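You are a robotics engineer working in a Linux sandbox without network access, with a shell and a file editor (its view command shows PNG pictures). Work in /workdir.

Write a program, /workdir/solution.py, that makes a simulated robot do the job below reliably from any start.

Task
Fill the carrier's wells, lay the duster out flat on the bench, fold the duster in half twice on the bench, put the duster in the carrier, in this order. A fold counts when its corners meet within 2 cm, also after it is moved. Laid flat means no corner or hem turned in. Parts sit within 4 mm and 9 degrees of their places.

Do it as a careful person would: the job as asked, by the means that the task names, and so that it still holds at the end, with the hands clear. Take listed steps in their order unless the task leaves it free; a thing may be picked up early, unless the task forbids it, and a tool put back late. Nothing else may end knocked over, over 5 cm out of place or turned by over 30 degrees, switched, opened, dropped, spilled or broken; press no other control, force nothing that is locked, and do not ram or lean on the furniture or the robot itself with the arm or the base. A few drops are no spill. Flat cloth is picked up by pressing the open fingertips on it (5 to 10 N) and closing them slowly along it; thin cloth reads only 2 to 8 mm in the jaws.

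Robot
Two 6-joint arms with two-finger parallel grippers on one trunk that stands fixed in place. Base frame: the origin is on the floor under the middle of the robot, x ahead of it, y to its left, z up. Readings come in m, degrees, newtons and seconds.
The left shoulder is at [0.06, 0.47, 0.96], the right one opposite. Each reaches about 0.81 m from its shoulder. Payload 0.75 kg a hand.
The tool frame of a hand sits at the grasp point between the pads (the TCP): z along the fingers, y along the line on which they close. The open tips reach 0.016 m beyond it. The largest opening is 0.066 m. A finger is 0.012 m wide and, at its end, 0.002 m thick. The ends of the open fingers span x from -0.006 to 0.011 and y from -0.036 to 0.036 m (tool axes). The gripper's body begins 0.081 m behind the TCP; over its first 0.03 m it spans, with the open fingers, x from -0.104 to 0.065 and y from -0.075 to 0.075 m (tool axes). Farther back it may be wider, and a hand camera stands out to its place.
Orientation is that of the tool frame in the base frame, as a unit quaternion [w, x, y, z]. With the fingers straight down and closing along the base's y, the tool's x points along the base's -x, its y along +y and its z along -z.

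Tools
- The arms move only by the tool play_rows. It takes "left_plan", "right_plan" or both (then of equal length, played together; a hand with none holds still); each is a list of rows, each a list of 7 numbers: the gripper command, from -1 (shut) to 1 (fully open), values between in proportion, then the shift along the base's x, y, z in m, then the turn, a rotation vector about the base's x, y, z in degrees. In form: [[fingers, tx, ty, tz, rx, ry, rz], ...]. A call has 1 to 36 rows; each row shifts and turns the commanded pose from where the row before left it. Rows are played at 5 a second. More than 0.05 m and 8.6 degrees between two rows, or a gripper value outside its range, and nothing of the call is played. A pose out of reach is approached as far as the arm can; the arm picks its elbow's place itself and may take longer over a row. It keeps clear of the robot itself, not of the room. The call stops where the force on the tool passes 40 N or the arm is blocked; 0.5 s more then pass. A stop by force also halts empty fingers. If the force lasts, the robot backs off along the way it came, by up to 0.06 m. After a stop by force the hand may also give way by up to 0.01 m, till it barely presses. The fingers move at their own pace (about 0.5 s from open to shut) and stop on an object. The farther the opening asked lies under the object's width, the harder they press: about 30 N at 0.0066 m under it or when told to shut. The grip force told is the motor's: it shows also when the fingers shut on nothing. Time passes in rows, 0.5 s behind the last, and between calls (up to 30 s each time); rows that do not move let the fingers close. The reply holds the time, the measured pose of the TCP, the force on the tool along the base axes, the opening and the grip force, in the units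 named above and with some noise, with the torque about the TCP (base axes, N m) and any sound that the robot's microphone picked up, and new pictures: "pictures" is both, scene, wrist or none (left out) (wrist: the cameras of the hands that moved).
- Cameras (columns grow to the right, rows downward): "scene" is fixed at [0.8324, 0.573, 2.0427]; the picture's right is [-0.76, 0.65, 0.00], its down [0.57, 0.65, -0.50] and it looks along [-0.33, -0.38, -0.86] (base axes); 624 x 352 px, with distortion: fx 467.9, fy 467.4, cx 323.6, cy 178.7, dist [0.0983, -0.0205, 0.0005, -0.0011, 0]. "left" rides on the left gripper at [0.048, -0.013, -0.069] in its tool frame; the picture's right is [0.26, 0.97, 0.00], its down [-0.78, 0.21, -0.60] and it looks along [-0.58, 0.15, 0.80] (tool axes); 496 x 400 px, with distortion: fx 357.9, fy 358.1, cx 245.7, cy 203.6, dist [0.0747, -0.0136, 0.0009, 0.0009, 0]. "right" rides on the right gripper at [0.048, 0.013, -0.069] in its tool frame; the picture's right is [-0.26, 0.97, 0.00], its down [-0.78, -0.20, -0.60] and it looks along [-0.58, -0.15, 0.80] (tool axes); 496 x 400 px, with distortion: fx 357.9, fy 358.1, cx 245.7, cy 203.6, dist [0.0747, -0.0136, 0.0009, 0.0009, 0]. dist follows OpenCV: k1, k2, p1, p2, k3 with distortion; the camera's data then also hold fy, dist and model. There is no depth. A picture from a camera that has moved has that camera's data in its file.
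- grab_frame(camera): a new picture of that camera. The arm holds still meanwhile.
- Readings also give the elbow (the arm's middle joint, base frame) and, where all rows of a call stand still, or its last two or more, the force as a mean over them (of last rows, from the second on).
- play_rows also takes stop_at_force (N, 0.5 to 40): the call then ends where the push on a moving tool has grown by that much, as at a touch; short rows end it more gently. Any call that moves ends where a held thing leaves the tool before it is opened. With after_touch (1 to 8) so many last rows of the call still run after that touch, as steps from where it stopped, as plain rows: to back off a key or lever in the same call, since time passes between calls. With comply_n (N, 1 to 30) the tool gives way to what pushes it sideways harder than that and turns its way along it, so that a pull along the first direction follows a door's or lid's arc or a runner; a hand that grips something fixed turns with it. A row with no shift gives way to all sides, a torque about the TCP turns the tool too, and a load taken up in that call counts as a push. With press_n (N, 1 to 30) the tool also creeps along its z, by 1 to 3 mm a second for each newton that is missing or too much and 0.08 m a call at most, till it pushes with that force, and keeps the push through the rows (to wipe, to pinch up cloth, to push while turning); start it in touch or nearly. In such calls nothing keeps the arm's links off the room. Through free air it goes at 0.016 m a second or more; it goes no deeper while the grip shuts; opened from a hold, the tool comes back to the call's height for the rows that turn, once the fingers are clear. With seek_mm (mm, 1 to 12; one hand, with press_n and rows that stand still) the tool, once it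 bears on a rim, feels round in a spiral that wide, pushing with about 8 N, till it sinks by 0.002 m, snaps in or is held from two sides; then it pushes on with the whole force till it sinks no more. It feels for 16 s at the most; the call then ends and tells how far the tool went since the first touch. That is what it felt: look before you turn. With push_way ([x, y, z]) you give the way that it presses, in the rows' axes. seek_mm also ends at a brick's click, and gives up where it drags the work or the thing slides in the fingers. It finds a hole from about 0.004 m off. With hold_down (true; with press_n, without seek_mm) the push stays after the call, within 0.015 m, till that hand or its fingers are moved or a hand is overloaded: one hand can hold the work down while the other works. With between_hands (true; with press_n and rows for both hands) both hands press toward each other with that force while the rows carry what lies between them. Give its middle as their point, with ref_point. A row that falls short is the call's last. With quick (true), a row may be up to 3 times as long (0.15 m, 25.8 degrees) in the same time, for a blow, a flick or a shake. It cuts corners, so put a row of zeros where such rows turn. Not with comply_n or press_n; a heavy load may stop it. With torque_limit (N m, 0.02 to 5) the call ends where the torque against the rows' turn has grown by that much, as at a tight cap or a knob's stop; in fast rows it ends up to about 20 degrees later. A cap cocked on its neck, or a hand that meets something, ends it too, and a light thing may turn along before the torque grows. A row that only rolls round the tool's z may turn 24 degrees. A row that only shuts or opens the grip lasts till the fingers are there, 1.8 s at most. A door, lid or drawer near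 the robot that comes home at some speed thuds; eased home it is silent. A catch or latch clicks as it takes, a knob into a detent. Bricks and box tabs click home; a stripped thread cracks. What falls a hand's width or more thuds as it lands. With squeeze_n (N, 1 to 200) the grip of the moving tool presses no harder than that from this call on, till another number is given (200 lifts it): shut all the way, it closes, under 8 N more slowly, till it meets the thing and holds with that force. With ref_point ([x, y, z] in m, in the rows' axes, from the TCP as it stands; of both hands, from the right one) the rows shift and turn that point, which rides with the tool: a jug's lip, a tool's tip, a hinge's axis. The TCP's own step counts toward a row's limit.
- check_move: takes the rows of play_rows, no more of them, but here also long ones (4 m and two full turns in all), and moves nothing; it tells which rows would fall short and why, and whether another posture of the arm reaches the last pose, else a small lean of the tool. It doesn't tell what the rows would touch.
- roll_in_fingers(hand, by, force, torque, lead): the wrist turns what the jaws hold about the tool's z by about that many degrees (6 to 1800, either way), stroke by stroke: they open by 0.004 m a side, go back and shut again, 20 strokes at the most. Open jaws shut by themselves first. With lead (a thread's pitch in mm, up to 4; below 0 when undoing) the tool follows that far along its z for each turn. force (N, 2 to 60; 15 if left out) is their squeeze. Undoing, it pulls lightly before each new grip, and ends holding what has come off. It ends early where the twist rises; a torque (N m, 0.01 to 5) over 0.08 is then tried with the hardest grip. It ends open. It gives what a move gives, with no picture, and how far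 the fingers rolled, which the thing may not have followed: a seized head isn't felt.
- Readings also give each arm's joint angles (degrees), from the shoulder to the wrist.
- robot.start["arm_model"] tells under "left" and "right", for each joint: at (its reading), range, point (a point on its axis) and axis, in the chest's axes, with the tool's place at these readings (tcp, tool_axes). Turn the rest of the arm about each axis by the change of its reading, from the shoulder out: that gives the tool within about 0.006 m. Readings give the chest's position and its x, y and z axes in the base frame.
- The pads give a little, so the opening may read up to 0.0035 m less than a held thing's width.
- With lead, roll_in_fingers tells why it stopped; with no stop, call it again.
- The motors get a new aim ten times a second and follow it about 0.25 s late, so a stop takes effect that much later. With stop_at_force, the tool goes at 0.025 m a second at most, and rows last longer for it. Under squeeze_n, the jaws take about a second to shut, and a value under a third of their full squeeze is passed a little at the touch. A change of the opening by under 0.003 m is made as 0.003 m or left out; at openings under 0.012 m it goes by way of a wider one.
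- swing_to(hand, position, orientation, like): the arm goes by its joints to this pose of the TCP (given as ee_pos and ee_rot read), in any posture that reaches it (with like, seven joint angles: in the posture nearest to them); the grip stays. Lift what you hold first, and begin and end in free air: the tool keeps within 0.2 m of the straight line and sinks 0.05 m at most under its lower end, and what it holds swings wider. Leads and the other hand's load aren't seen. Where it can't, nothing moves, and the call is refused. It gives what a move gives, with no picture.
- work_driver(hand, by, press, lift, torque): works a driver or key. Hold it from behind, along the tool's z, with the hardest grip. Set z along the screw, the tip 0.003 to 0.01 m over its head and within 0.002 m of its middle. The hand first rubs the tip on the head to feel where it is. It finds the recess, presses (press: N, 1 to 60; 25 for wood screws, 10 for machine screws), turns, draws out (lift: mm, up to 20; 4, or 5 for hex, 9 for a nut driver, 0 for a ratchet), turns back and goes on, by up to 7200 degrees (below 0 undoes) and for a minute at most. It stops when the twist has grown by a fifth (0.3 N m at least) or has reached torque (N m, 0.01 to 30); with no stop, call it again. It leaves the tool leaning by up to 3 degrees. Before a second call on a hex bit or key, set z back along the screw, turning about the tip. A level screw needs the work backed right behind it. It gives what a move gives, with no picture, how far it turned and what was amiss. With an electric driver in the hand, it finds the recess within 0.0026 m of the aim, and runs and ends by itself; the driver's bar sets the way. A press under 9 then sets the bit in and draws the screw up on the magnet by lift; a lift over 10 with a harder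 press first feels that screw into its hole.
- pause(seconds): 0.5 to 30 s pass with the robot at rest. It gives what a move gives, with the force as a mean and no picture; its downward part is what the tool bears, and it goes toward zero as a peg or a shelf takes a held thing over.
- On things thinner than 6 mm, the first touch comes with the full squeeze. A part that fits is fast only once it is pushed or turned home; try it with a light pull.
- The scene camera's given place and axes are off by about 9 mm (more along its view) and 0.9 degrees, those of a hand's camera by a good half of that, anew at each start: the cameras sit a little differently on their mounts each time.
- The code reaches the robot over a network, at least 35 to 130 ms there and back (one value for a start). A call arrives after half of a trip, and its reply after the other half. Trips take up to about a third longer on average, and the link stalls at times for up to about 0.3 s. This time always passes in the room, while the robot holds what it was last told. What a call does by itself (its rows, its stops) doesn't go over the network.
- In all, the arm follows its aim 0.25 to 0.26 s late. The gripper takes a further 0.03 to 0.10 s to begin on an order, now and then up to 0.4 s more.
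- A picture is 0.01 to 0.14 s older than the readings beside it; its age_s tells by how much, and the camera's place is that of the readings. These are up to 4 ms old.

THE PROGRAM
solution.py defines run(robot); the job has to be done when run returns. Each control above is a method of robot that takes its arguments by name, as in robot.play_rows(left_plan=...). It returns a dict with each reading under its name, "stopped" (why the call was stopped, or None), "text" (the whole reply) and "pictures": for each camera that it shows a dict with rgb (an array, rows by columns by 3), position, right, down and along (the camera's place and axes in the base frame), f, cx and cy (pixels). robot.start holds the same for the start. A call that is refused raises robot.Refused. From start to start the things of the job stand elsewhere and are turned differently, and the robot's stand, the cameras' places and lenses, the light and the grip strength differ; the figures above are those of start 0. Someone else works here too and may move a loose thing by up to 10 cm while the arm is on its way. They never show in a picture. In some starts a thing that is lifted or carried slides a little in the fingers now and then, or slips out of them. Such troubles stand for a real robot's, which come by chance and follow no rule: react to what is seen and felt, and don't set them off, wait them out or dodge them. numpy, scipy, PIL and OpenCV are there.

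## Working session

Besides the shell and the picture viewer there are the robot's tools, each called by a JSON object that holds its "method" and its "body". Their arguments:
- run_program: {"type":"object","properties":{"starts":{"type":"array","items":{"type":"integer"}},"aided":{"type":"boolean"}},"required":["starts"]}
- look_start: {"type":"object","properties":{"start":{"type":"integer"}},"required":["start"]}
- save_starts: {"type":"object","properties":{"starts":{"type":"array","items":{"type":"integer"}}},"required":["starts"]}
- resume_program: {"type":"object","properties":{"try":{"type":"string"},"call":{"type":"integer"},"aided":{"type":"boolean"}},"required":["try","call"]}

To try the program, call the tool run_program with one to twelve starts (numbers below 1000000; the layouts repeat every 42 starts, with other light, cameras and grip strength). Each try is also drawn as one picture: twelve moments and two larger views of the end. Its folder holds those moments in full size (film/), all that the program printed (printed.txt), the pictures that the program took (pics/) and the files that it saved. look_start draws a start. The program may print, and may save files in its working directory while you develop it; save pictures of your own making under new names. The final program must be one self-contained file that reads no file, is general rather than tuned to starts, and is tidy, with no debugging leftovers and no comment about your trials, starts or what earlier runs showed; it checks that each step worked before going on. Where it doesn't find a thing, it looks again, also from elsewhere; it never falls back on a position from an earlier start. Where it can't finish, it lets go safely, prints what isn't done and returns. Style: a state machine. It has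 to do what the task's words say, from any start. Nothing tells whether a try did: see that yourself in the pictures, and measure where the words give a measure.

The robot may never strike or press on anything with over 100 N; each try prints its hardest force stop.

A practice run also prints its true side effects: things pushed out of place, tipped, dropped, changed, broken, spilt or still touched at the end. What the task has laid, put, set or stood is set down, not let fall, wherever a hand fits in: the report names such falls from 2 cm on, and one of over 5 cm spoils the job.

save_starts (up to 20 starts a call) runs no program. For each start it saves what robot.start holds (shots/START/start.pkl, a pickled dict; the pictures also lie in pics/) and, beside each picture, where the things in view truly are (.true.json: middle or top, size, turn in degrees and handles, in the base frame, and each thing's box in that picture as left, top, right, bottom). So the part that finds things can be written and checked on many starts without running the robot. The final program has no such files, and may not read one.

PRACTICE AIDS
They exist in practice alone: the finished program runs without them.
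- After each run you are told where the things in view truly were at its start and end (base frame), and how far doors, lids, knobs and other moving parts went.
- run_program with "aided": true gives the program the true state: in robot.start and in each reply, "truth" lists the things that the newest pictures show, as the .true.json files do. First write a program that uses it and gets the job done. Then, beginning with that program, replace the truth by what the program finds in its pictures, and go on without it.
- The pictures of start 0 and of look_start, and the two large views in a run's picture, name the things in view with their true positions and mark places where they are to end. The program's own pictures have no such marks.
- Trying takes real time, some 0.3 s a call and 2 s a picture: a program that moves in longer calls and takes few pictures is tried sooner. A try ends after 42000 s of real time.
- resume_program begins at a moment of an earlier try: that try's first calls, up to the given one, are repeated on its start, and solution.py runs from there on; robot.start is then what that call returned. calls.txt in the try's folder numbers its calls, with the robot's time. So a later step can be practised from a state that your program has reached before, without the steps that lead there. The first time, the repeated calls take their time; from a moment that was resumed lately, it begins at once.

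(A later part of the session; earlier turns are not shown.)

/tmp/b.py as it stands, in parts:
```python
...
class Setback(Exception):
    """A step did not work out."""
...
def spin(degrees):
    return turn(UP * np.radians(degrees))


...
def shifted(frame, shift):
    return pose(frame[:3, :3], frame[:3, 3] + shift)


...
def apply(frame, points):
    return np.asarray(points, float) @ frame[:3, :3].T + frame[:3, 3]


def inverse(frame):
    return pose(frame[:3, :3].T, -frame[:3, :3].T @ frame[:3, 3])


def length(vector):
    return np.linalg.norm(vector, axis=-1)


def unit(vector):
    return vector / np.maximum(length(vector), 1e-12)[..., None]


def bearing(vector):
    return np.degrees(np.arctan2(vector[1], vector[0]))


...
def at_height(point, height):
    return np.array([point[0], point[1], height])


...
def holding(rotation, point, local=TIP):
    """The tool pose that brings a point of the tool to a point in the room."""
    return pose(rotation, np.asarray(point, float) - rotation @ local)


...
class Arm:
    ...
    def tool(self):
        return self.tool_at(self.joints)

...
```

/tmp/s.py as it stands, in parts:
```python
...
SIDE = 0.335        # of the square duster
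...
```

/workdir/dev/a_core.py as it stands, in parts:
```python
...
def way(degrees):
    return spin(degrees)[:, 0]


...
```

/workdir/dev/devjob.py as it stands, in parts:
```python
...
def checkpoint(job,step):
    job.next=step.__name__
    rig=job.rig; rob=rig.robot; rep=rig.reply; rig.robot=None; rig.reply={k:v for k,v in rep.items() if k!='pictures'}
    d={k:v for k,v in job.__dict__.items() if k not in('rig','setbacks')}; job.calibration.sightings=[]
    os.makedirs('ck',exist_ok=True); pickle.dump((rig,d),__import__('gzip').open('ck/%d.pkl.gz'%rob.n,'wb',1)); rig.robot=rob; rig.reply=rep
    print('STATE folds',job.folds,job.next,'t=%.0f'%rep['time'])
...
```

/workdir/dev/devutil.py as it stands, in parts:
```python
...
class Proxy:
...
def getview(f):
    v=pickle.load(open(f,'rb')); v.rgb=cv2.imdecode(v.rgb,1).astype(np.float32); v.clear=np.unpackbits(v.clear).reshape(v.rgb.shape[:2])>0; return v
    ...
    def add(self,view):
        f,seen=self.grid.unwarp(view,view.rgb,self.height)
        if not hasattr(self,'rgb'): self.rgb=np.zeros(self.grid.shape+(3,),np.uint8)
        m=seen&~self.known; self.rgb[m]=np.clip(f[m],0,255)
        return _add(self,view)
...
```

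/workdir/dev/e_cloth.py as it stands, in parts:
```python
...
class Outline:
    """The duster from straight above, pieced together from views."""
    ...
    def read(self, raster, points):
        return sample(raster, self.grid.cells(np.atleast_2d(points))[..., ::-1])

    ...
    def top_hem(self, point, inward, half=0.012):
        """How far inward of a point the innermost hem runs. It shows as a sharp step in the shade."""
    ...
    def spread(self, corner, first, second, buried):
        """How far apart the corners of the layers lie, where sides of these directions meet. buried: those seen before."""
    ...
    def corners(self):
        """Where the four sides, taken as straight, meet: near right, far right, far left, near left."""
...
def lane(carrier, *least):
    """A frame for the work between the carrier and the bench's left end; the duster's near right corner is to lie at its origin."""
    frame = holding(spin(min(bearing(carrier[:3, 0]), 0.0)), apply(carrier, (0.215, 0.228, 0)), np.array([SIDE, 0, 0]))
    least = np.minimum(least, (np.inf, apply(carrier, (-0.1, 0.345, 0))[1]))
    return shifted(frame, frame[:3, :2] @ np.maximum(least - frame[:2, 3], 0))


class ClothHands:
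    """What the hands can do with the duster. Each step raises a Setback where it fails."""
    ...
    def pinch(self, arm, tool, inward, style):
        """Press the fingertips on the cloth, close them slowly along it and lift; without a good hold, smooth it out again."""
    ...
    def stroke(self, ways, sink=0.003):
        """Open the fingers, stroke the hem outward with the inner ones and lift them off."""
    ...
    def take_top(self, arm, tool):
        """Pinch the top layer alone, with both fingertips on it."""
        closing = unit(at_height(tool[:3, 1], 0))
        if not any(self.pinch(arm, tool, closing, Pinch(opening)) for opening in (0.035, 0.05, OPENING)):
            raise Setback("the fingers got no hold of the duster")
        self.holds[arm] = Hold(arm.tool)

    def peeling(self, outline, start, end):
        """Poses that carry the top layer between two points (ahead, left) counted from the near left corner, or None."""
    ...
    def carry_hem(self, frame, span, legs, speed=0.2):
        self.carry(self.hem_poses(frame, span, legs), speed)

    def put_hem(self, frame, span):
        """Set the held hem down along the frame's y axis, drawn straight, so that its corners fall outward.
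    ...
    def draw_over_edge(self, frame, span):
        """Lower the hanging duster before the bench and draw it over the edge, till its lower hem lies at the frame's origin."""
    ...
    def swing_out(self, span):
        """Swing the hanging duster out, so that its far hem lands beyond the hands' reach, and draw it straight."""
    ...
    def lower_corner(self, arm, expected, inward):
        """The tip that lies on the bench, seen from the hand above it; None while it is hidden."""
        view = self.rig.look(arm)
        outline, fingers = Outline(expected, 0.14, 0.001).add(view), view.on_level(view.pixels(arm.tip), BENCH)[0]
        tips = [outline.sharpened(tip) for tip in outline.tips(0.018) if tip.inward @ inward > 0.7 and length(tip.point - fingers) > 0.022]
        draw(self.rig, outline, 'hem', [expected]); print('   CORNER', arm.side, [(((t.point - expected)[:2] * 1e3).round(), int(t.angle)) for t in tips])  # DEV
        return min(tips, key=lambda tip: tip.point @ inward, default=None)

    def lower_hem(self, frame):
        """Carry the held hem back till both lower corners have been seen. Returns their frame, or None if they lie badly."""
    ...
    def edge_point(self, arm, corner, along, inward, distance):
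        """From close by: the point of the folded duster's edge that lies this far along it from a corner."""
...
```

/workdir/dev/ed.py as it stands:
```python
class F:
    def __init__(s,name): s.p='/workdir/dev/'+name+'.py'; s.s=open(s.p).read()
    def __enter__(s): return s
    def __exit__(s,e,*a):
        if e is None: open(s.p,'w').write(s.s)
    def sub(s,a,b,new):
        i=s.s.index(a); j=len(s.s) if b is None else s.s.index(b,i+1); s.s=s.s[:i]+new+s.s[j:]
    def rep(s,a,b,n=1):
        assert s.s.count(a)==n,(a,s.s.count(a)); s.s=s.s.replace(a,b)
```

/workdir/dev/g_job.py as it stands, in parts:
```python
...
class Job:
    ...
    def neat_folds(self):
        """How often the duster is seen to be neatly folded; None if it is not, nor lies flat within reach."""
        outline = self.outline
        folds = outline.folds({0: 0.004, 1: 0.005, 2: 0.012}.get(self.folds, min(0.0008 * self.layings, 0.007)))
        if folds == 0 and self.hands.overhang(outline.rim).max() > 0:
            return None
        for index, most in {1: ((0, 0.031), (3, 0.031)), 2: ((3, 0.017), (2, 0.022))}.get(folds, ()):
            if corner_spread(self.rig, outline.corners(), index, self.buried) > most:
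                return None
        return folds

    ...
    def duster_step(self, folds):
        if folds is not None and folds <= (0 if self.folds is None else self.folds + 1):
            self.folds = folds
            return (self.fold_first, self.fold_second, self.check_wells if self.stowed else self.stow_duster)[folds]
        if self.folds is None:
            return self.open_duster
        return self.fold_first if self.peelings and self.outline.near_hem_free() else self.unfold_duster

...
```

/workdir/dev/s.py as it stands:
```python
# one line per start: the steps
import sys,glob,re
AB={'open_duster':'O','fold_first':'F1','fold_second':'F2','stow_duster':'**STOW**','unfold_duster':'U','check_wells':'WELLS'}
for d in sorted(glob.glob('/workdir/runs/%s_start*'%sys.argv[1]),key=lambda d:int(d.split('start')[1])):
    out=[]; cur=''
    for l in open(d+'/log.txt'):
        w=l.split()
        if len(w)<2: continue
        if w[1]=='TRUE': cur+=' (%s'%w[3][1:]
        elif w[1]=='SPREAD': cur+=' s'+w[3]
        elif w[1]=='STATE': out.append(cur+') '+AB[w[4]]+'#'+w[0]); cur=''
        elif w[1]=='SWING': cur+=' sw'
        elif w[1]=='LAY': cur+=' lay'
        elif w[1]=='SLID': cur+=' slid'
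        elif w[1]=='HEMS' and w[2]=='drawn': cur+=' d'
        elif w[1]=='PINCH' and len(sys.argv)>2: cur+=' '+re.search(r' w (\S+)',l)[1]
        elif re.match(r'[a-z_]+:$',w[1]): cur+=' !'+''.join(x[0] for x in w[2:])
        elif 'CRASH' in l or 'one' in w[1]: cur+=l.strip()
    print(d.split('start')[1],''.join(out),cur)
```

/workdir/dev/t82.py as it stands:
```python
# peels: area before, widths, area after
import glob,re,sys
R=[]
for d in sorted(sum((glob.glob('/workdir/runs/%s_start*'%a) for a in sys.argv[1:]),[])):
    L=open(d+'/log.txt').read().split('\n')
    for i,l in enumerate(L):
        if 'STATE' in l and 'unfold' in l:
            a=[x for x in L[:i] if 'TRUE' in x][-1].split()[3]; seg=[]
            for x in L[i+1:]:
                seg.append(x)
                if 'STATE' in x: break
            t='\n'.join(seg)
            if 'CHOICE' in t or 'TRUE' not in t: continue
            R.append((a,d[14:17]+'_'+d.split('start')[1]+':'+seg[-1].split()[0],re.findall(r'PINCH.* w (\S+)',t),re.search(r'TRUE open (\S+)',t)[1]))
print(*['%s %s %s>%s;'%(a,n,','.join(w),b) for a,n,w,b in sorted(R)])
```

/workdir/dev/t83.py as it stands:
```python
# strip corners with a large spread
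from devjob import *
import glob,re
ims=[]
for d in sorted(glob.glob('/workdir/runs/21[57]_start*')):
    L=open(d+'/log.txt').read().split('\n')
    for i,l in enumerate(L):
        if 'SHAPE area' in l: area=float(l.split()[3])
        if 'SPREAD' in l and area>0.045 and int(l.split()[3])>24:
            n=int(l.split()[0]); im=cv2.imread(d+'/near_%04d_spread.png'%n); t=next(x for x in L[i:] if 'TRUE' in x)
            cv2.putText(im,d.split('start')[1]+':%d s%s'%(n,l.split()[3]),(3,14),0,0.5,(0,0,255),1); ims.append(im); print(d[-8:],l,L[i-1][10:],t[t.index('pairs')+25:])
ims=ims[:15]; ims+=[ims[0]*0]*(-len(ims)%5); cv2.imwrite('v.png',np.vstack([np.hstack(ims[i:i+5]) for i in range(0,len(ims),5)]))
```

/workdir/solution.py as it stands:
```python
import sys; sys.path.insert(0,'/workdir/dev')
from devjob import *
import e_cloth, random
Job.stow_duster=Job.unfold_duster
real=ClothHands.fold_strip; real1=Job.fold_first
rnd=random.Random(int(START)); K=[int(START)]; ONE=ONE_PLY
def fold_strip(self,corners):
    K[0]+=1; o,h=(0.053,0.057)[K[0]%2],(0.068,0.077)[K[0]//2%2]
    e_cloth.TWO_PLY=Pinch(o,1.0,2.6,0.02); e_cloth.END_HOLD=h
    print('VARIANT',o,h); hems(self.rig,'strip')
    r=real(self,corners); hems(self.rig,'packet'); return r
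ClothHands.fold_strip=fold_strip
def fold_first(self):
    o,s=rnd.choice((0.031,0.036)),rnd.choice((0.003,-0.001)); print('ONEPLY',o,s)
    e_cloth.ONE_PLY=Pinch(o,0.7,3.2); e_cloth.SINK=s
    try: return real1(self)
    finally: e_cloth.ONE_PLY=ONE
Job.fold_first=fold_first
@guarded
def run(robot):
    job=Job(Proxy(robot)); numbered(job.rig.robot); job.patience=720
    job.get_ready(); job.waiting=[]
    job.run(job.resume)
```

View /workdir/dev/v.png

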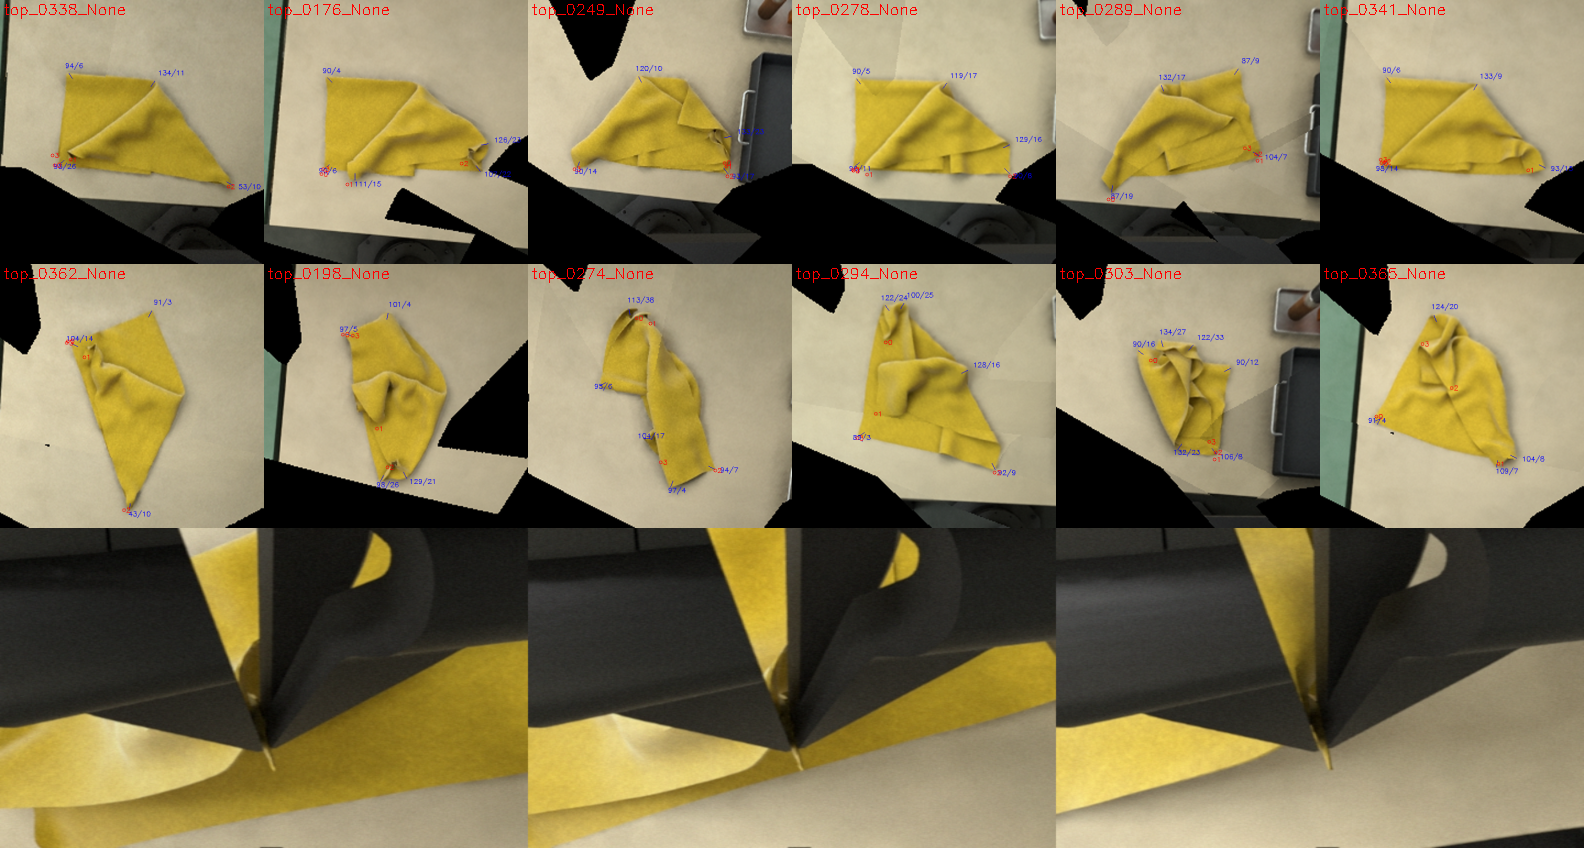

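```bash
cd /workdir/dev; sed -i "s/im=cv2.imread(d+'\/near_%04d_spread.png'%n)/im=cv2.resize(cv2.imread(d+'\/near_%04d_spread.png'%n),(300,300))/; s/%5/%4/; s/i+5/i+4/; s/,5)\])/,4)])/" t83.py; python3 t83.py >/dev/null
```

```text
(no output)
```

View /workdir/dev/v.png

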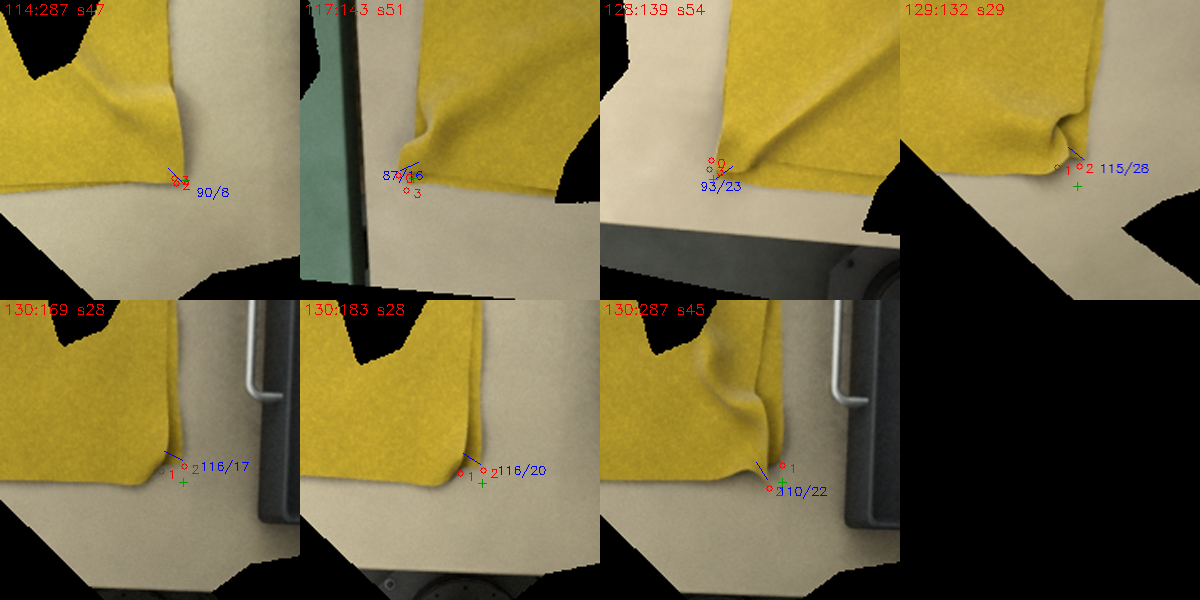

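```bash
cd /workdir/dev; cat > /tmp/e.py <<'E'
from ed import F
with F('e_cloth') as f:
    f.sub("        top = corner + self.top_hem(corner + 0.033 * first","        rim = np.vstack([top,",
'''        diagonal = unit(first + second)
        most = 0.02 + max(self.top_hem(corner, diagonal, 0.005) - 0.012, 0)      # hems cross the diagonal; wrinkles seldom do
        top = corner + sum(min(self.top_hem(corner + 0.033 * side, inward), most) * inward for side, inward in ((first, second), (second, first)))
        blunt = self.top_hem(top, diagonal, 0.005) - 0.0025
        top = top + diagonal * (blunt if 0.002 < blunt < 0.016 else 0)      # its tip may be tucked under
''')
    f.rep("SINK = 0.003\n","")
    f.rep(", SINK)",")")
    f.rep("def stroke(self, ways, sink=0.003):","def stroke(self, ways):")
    f.rep("- UP * sink,","- UP * 0.003,")
    f.rep("and the width above which the fingers are stuck on a fold whose inner layers are loose.","and the width above which the fingers have taken too many layers.")
    f.rep("Pinch(0.036, 0.7, 3.2), Pinch(0.05, 1.0, 2.9, 0.007)","Pinch(0.034, 0.7, 3.2), Pinch(0.055, 1.0, 2.6)")
    f.rep("cloth.sum() > 0.2 * len(cloth) + 2","cloth.sum() > 0.7 * len(cloth) + 2")
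    f.sub("    def take_top(self","    def peeling(",
'''    def take_top(self, arm, tool, styles):
        """Pinch the top layer, with both fingertips on it, in the first of these ways that holds."""
        closing = unit(at_height(tool[:3, 1], 0))
        if not any(self.pinch(arm, tool, closing, style) for style in styles):
            raise Setback("the fingers got no hold of the duster")
        self.holds[arm] = Hold(arm.tool)

''')
    f.rep("self.take_top(self.left, tools[0])","self.take_top(self.left, tools[0], map(Pinch, (0.037, 0.04, 0.043, 0.05)))")
    f.rep("self.take_top(arm, tool)\n","self.take_top(arm, tool, map(Pinch, (0.037, 0.05, OPENING)))\n")
    f.sub("# A way to pinch:","ONE_PLY, TWO_PLY",'''# A way to pinch: the opening, how closely the hand follows the inner finger, and its tilt onto the outer finger.
Pinch = collections.namedtuple("Pinch", "opening follow tilt", defaults=(0.0, 0.0))
''')
    f.rep("if HELD + 0.0003 <= arm.width < style.most:","if arm.width >= HELD + 0.0003:")
with F('g_job') as f:
    f.rep("(2, 0.022)","(2, 0.026)")
    f.rep("        self.hands = ClothHands(self.rig)\n","        self.stalls = 0         # steps in a row that have left its folds as they were\n        self.hands = ClothHands(self.rig)\n")
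    f.sub("        step = self.duster_step(folds)\n","        checkpoint(self, step)",
'''        self.stalls = self.stalls + 1 if folds is not None and folds == self.folds and not self.stowed else 0
        step = self.duster_step(folds) if self.stalls < 7 else self.unfold_duster
''')
with F('devjob') as f: f.rep("dict(buried=[],","dict(stalls=0,buried=[],")
E
PYTHONPATH=. python3 /tmp/e.py; python3 t82.py 2>&1 | tail -40; cat > t84.py <<'E'
# recompute spreads
from devjob import *
import glob,re,io,contextlib
for d in sorted(sum((glob.glob('/workdir/runs/%s_start*'%a) for a in sys.argv[1:]),[])):
    L=open(d+'/log.txt').read().split('\n'); V={int(os.path.basename(f)[:-6]):f for f in glob.glob(d+'/views/*')}; out=[]
    for i,l in enumerate(L):
        if 'SHAPE area' in l: m=int(l.split()[0]); q=None
        if 'SPREAD' in l:
          with contextlib.redirect_stdout(io.StringIO()):
            if q is None:
                o=Outline(np.array([0.45,0.15,0]),0.55); vs=[]
                while m in V and getview(V[m]).eye[2]>BENCH+0.33: vs.insert(0,getview(V[m])); m-=2
                for v in vs: o.add(v)
                q=o.corners()
            n,k,s=int(l.split()[0]),int(l.split()[2]),int(l.split()[3]); a,b=unit(q[[k-1,k-3]]-q[k])
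            P=np.array(re.findall(r'-?\d+',L[i-1].split('POINTS')[1]),float).reshape(-1,2)[3:]/1e3
            new=Outline(q[k]+0.02*(a+b),0.09,0.001).add(getview(V[n])).spread(q[k],a,b,[np.r_[p,BENCH] for p in P])*1e3
          if abs(new-s)>2: out.append('%d %s%d: %d>%.0f'%(n,'s' if o.area>0.045 else 'p',k,s,new))
    print(d[-8:],*out,sep=' | ')
E
python3 t84.py 215 217
```

```text
start110
start111
start112 | 137 s3: 5>3
start113
start114 | 287 s0: 47>21
start115
start116
start117 | 143 s3: 51>25
start118
start119
start120
start121 | 170 s0: 15>17 | 172 s3: 16>14
start126 | 220 s0: 24>4 | 286 s3: 0>3 | 362 s0: 7>27 | 410 s3: 7>13
start127
start128 | 139 s3: 54>26
start129 | 132 s0: 29>33 | 162 p3: 20>18
start130 | 171 s3: 9>21 | 287 s0: 45>26
start131
start132
start133
start134 | 402 s0: 6>8
start135 | 253 p2: 14>12
start136
start137 | 383 s0: 10>13 | 385 s3: 10>0 | 413 p3: 11>15
```

```bash
cd /workdir/dev; sed -i 's/((0, 0.031), (3, 0.031))/((0, 0.034), (3, 0.034))/' g_job.py; python3 t82.py 215 217 | cut -c1-170 | tail -50
```

```text
0.24 215_113:205 2.5>0.37; 0.25 215_110:213 2.7>0.38; 0.25 217_127:338 2.4>0.37; 0.26 215_112:207 2.2>0.38; 0.26 215_115:274 2.3>0.39; 0.26 215_118:325 1.5>0.39; 0.26 215
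```

```bash
cd /workdir/dev; python3 t82.py 215 217 | tr ';' '\n' | paste - - - | cut -c1-170
```

```text
0.24 215_113:205 2.5>0.37	 0.25 215_110:213 2.7>0.38	 0.25 217_127:338 2.4>0.37
 0.26 215_112:207 2.2>0.38	 0.26 215_115:274 2.3>0.39	 0.26 215_118:325 1.5>0.39
 0.26 215_119:320 2.5>0.4	 0.26 217_129:176 1.7>0.37	 0.26 217_130:227 2.0>0.4
 0.26 217_133:225 2.4>0.41	 0.26 217_135:289 0.0,0.0,3.2>0.35	 0.26 217_137:429 1.9>0.36
 0.27 215_116:246 2.5>0.4	 0.27 215_120:182 2.2>0.38	 0.27 217_131:249 0.0,0.0,3.7>0.3
 0.27 217_132:250 1.9>0.39	 0.27 217_134:278 0.0,1.9>0.37	 0.27 217_136:189 0.0,1.4>0.36
 0.27 217_136:341 2.2>0.36	 0.28 215_119:213 2.7>0.42	 0.28 215_121:212 2.2>0.42
 0.35 217_130:325 0.0,5.0>0.44	 0.35 217_135:303 2.1>0.22	 0.36 217_136:205 2.2>0.46
 0.36 217_136:365 0.0,2.9>0.39	 0.37 215_113:219 2.5>0.46	 0.37 217_127:362 0.0,2.7>0.38
 0.37 217_129:198 0.0,3.4>0.33	 0.37 217_134:294 2.2>0.42	 0.38 215_110:237 0.0,5.7>0.32
 0.38 215_112:221 2.4>0.46	 0.38 215_120:198 2.5>0.45	 0.39 215_115:288 2.0>0.47
 0.39 217_132:266 2.6>0.46	 0.4 215_116:270 0.0,4.0>0.32	 0.4 217_130:241 2.3>0.48
 0.41 217_133:241 7.8>0.48	 0.42 215_119:227 2.7>0.49	 0.42 215_121:226 2.4>0.5
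 0.51 215_111:297 1.8>0.55	 0.51 215_114:301 6.8>0.63	 0.51 217_128:164 0.0,3.3>0.32
 0.51 217_130:301 3.6>0.35	 0.51 217_135:172 2.4>0.56	 0.51 217_137:302 1.9>0.61
 0.52 215_117:165 0.0,3.6>0.34		
```

```bash
cd /workdir/runs; for d in 217_start*; do grep -E "CORNER|does not lie|HEMS drawn|ONEPLY" $d/log.txt | sed -E 's/array//g; s/ +/ /g' | awk -v d=${d: -3} '/ONEPLY/{printf "\n%s:",d; next} /HEMS/{printf "\n   %s\n     ",$0; next} {sub(/^ ?[0-9]+ /,""); sub(/CORNER /,""); sub(/ight|eft/,""); printf " %s",$0}'; done | cut -c1-250 | head -120
```

```text
    79 HEMS drawn [232 322 1] [274 -6 1] [483 81 145] [477 333 168]
     
126:
   153 HEMS drawn [492 360 169] [485 73 161] [281 58 9] [289 384 1]
      r [] l [] r [] l [(([-27., -3.]), 88)] r [] r [(([-35., 15.]), 103)]
    86 HEMS drawn [287 340 1] [272 9 1] [492 13 154] [505 290 169]
     
127:
   124 HEMS drawn [529 329 148] [511 52 154] [345 -13 7] [329 315 1]
      r [] l [] r [] l [] r [] l [(([-24., -58.]), 107)] r []
   143 HEMS drawn [526 328 147] [508 52 157] [345 -17 5] [327 312 1]
      r [] l [] r [] l [] r [] l [(([-27., -63.]), 112)] r [] fold_first: the duster's lower half does not lie stra
127:
   200 HEMS drawn [520 328 154] [504 51 151] [340 -14 4] [325 317 1]
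      r [] l [] r [] l [] r [] l [(([-26., -55.]), 111)] r []
   219 HEMS drawn [522 329 155] [507 52 157] [345 -15 4] [332 314 1]
      r [] l [] r [] l [] r [] l [(([-21., -59.]), 115)] r [] fold_first: the duster's lower half does not lie stra
127:
   274 HEMS drawn [522 329 167] [513 52 159] [310 43 4] [355 369 1]
      r [] l [(([-3., -0.]), 92)] r [] r [(([-19., 18.]), 97)]
    77 HEMS drawn [307 343 1] [275 14 1] [488 0 156] [530 277 155]
     
128:
   115 HEMS drawn [532 320 160] [503 40 157] [304 30 1] [325 358 1]
      r [] l [] r [] l [] r [(([-33., 6.]), 96)] l [(([-35., -9.]), 91)]
   206 HEMS drawn [255 34 2] [271 184 1] [547 197 107] [458 -18 94]
     
   253 HEMS drawn [475 33 141] [517 252 166] [320 259 6] [409 21 1]
     
   298 HEMS drawn [365 193 1] [513 279 161] [452 53 4] [521 -40 65]
     
   419 HEMS drawn [519 245 162] [339 359 8] [256 41 2] [468 7 164]
     
    74 HEMS drawn [254 292 1] [267 -39 1] [471 -3 164] [502 279 169]
     
129:
   112 HEMS drawn [525 307 152] [503 28 155] [345 0 2] [365 333 1]
      r [] l [(([ 8., -19.]), 85)] r [(([21., -0.]), 93)]
   242 HEMS drawn [454 -48 70] [268 28 1] [330 175 1] [504 125 143]
     
   303 HEMS drawn [361 272 5] [303 -14 1] [475 2 154] [508 167 158]
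     
   344 HEMS drawn [505 281 171] [488 2 157] [275 -11 3] [302 311 12]
     
129:
   419 HEMS drawn [346 365 1] [311 38 1] [500 26 165] [532 310 168]
      r [] l [(([-11., 13.]), 88)] r [] r [(([-17., 12.]), 98)]
    73 HEMS drawn [265 327 1] [257 -5 2] [490 24 162] [495 303 173]
     
130:
   146 HEMS drawn [509 323 172] [491 49 153] [319 11 1] [313 339 1]
      r [] l [] r [] l [(([-27., -21.]), 87)] r [(([-1., 9.]), 96)]
130:
   266 HEMS drawn [316 340 4] [338 8 1] [488 50 149] [514 325 171]
      r [] l [] r [] l [(([-19., -24.]), 89)] r [(([7., 5.]), 118)]
   364 HEMS drawn [239 23 1] [456 -47 45] [489 162 166] [330 198 1]
     
   410 HEMS drawn [461 24 146] [394 -4 10] [308 297 1] [497 300 156]
     
    77 HEMS drawn [264 333 1] [249 2 1] [485 10 160] [513 288 173]
     
131:
   162 HEMS drawn [545 306 170] [508 30 160] [301 16 13] [327 339 2]
      r [] l [] r [] l [(([-39., -15.]), 82)] r [(([-21., 18.]), 91)]
   331 HEMS drawn [367 371 5] [281 50 1] [469 9 167] [515 295 153]
     
131:
   400 HEMS drawn [533 307 170] [495 35 153] [315 7 4] [331 334 5]
      r [] l [] r [] l [(([-37., -26.]), 87)] r [(([ 2., 14.]), 96)]
    74 HEMS drawn [263 327 -19] [240 -4 -8] [485 11 150] [512 284 170]
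     
132:
   110 HEMS drawn [521 324 159] [501 46 152] [346 -9 16] [313 313 1]
      r [] l [] r [] l [] r [(([ 3., 57.]), 130)] l [(([-36., -57.]), 93)]
   127 HEMS drawn [521 325 158] [501 49 157] [344 -9 15] [320 314 1]
      r [] l [] r [] l [] r [(([ 1., 57.]), 103)] l [(([-27., -58.]), 107)] fold_first: the duster's lower half does not lie stra
132:
   180 HEMS drawn [517 326 173] [508 47 156] [307 52 14] [344 375 1]
      r [] l [(([-4., 14.]), 88)] r [] r [(([-22., 16.]), 92)]
132:
   304 HEMS drawn [298 331 1] [355 15 1] [486 39 157] [531 323 171]
      r [] l [] r [] l [] r [(([ 18., -14.]), 109)] l [(([-48., -21.]), 90)]
   321 HEMS drawn [298 327 1] [353 -2 1] [485 38 157] [534 324 171]
      r [] l [] r [] l [] r [] l [] r [] l [(([-50., -38.]), 86)] fold_first: the duster's lower half does not lie stra
   390 HEMS drawn [509 286 165] [483 -13 167] [233 -19 -2] [257 311 -2]
     
132:
   428 HEMS drawn [316 351 1] [324 33 6] [496 43 161] [527 323 167]
      r [] l [] r [(([1., 9.]), 125)] l [] l [(([-34., -19.]), 92)]
    74 HEMS drawn [257 308 -30] [251 -22 1] [499 6 165] [496 287 167]
     
133:
   157 HEMS drawn [526 324 156] [512 47 157] [308 39 8] [347 369 1]
      r [] l [(([-1., 8.]), 87)] r [] r [(([-18., 4.]), 94)]
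133:
   278 HEMS drawn [390 390 2] [535 322 153] [500 45 166] [522 324 164]
      r [] l [] r [] l [] r [] l [] r [] l []
   298 HEMS drawn [395 396 2] [532 321 152] [500 44 168] [519 323 163]
      r [] l [] r [] l [] r [] l [] r [] l [] fold_first: the duster's lower half does not lie stra
   355 HEMS drawn [397 372 5] [514 285 152] [484 12 154] [505 287 169]
     
   407 HEMS drawn [482 6 159] [528 212 145] [371 230 5] [498 214 144]
     
    73 HEMS drawn [276 426 1] [223 97 -9] [481 70 155] [508 346 162]
     
134:
   149 HEMS drawn [505 349 171] [485 69 160] [312 49 8] [334 379 1]
      r [] l [(([ 2., -6.]), 91)] r [(([-2., 8.]), 90)]
134:
   361 HEMS drawn [298 371 1] [305 34 3] [481 67 163] [514 347 170]
      r [] l [] r [] l [] r [] l [(([-36., -15.]), 89)] r []
   380 HEMS drawn [324 389 1] [303 54 3] [481 66 162] [515 344 172]
      r [] l [(([-11., 2.]), 90)] r [] r [(([-7., 5.]), 91)]
    85 HEMS drawn [246 336 1] [231 4 1] [478 1 168] [496 282 169]
     
135:
   135 HEMS drawn [522 321 170] [497 43 154] [332 -10 1] [324 321 1]
      r [] l [] r [] l [(([-23., -37.]), 86)] r [(([-2., 48.]), 122), (([7., 4.]), 119)]
135:
```

```bash
cd /workdir/dev; cat > /tmp/e.py <<'E'
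from ed import F
with F('e_cloth') as f:
    f.sub("    def lower_hem(self, frame):","    def edge_point(",
'''    def lower_hem(self, frame):
        """Carry the held hem back till each hand has seen its lower corner. Returns those that were seen."""
        corners, aside = {}, 0.0
        self.carry_hem(frame, self.whole_hem, [(0.15, 0.125, 20, 145)], speed=0.1)
        for leg in ((0.11, 0.095), (0.08, 0.075), (0.05, 0.06), (0.02, 0.055)):
            self.carry_hem(shifted(frame, aside * frame[:3, 1]), self.whole_hem, [(*leg, 45, 145)], speed=0.1)
            for arm, y, inward in ((self.right, 0, 45), (self.left, SIDE, -45)):
                tip = None if arm in corners else self.lower_corner(arm, apply(frame, (0.02, y + aside, 0)), frame[:3, :3] @ way(inward))
                if tip is not None:
                    corners[arm], aside = tip.point, np.clip(apply(inverse(frame), tip.point)[1] - y, -0.04, 0.01)
            if len(corners) == 2:
                break
        return corners

    def fold_square(self):
        """Lay the held duster's lower half anew, and bring the held hem back onto the corners that are seen lying there."""
        frame, drift = lane(self.carrier, 0.3, 0.03), np.zeros(3)       # the lower half may land beside the hands' way
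        for _ in range(3):
            self.draw_over_edge(shifted(frame, -drift / 2), self.whole_hem)
            corners = self.lower_hem(shifted(frame, drift / 2))
            if self.left in corners:
                left, right = corners[self.left], corners.get(self.right, frame[:3, 3] - frame[:3, 1])
                aside = apply(inverse(frame), left)[1] - SIDE
                if abs(length(left - right) - SIDE + 0.005) < 0.015 and unit(left - right) @ frame[:3, 1] > 0.975 and aside < 0.035:
                    found = holding(spin(bearing(left - right) - 90.4), (left + right) / 2, np.array([0.005, SIDE / 2 - 0.002, 0]))
                    return self.put_hem(found, self.whole_hem)
                drift = frame[:3, 1] * np.clip(aside + drift @ frame[:3, 1] / 2, -0.05, 0.02)
        self.swing_out(self.whole_hem)
        raise Setback("the duster's lower half does not lie straight")

''')
    f.rep('''            if self.left in corners:
                left, right = corners[self.left], corners.get(self.right, frame[:3, 3] - frame[:3, 1])
                aside = apply(inverse(frame), left)[1] - SIDE
                if abs(length(left - right) - SIDE + 0.005) < 0.015 and unit(left - right) @ frame[:3, 1] > 0.975 and aside < 0.035:
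                    found = holding(spin(bearing(left - right) - 90.4), (left + right) / 2, np.array([0.005, SIDE / 2 - 0.002, 0]))
                    return self.put_hem(found, self.whole_hem)
                drift = frame[:3, 1] * np.clip(aside + drift @ frame[:3, 1] / 2, -0.05, 0.02)
''','''            if self.left not in corners:
                continue
            left = corners[self.left]
            hem, aside = left - corners.get(self.right, left), apply(inverse(frame), left)[1] - SIDE
            if abs(length(hem) - SIDE + 0.005) < 0.015 and unit(hem) @ frame[:3, 1] > 0.975 and aside < 0.035:
                found = holding(spin(bearing(hem) - 90.4), left - hem / 2, np.array([0.005, SIDE / 2 - 0.002, 0]))
                return self.put_hem(found, self.whole_hem)
            drift = frame[:3, 1] * np.clip(aside + drift @ frame[:3, 1] / 2, -0.05, 0.02)
''')
with F('g_job') as f: f.rep("patience = 6000","patience = 1300")
E
PYTHONPATH=. python3 /tmp/e.py; python3 build.py; cat head.txt; sed -n 1,46p devutil.py; sed -n 83,140p devutil.py
```

```text
2474 lines
unbound set()
unused [] []
"""Fill the carrier's wells, lay the duster flat, fold it twice and put it in the carrier.

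Lengths are in metres, in the base frame; poses are 4 x 4 matrices. The state machine, Job, is at the end.
"""
import sys, pickle, time, os, copy
from a_core import *
np.set_printoptions(precision=4,suppress=True,linewidth=200)
def quiet():
    sys.stdout=open('log.txt','w',buffering=1)
def truth_of(reply):
    return {t['name']:t for t in reply.get('truth',[])}
def pack(view):
    v=copy.copy(view); v.rgb=view.rgb.astype(np.uint8); return v
def unpack(v):
    v.rgb=v.rgb.astype(np.float32); return v
class Proxy:
    """counts calls; logs them"""
    def __init__(self,robot,n=0):
        self._r=robot; self.n=n; self.start=robot.start; self.Refused=robot.Refused; self.last=None; self.verbose=False
    def __getattr__(self,name):
        if name.startswith('_'): raise AttributeError(name)
        f=getattr(self._r,name)
        def g(**k):
            self.n+=1
            r=f(**k); self.last=r
            if self.verbose or r.get('stopped'): print('   STOP',str(r.get('stopped'))[11:90])
            if 'out of reach' in r.get('text',''): print('   #%d'%self.n,[l for l in r['text'].split('\n') if 'out of reach' in l])
            return r
        return g
def save(name,rig,*more):
    rob=rig.robot; rig.robot=None; rep=rig.reply; rig.reply={k:v for k,v in rep.items() if k!='pictures'}
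    os.makedirs('/workdir/ck',exist_ok=True)
    pickle.dump((rob.n,os.path.basename(os.getcwd()),rig,more),open('/workdir/ck/%s.pkl'%name,'wb'))
    rig.robot=rob; rig.reply=rep
    print('CHECKPOINT',name,'try',os.path.basename(os.getcwd()),'call',rob.n,file=sys.__stdout__); print('CHECKPOINT',name,rob.n)
def load(name,robot):
    n,_,rig,more=pickle.load(open('/workdir/ck/%s.pkl'%name,'rb'))
    rig.robot=Proxy(robot,n)
    return (rig,)+more
def duster(rig,say=''):
    r=rig.robot.grab_frame(camera='scene'); d=truth_of(r).get('duster')
    if d: print(say,'#%d'%rig.robot.n,'open',d['lies_open'],'top',d['top_z'],'own',d['own_corners'],{k:v for k,v in d.items() if k not in('name','centre','corners','top_z','own_corners','lies_open','box')})
    return d

_look=Rig.look
def look(self,arm):
    v=_look(self,arm); os.makedirs('views',exist_ok=True); w=copy.copy(v); w.rgb=cv2.imencode('.png',np.uint8(np.clip(v.rgb,0,255)))[1]; w.clear=np.packbits(v.clear)
    w.width=arm.width; w.truth=truth_of(self.reply)
    pickle.dump(w,open('views/%03d_%s.pkl'%(self.robot.n,arm.side[0]),'wb')); return v
Rig.look=look
        if not hasattr(self,'rgb'): self.rgb=np.zeros(self.grid.shape+(3,),np.uint8)
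        m=seen&~self.known; self.rgb[m]=np.clip(f[m],0,255)
        return _add(self,view)
    Outline.add=add

def stack(rig,say):
    d=truth_of(rig.robot.grab_frame(camera='scene')).get('duster')
    if d:
        c=np.array(d['own_corners']); low=np.argsort(c[:,2])
        print('STACK',say,'max %.0f'%(length(c[:,None]-c).max()*1e3),'xy %.0f'%(length((c[:,None]-c)[...,:2]).max()*1e3),((c[3]-UP*BENCH)*1e3).round().astype(int),'rel',*((c[:3]-c[3])*1e3).round().astype(int))
builtins.stack=stack
def hems(rig,say):
    d=truth_of(rig.robot.grab_frame(camera='scene')).get('duster')
    if d: print('HEMS',say,*((np.array(d['own_corners'])-UP*BENCH)*1e3).round().astype(int))
builtins.hems=hems

def snap(rig,arm,name): cv2.imwrite('g%04d%s.png'%(rig.robot.n,name),np.uint8(np.clip(rig.look(arm).rgb[...,::-1],0,255)))
builtins.snap=snap
```

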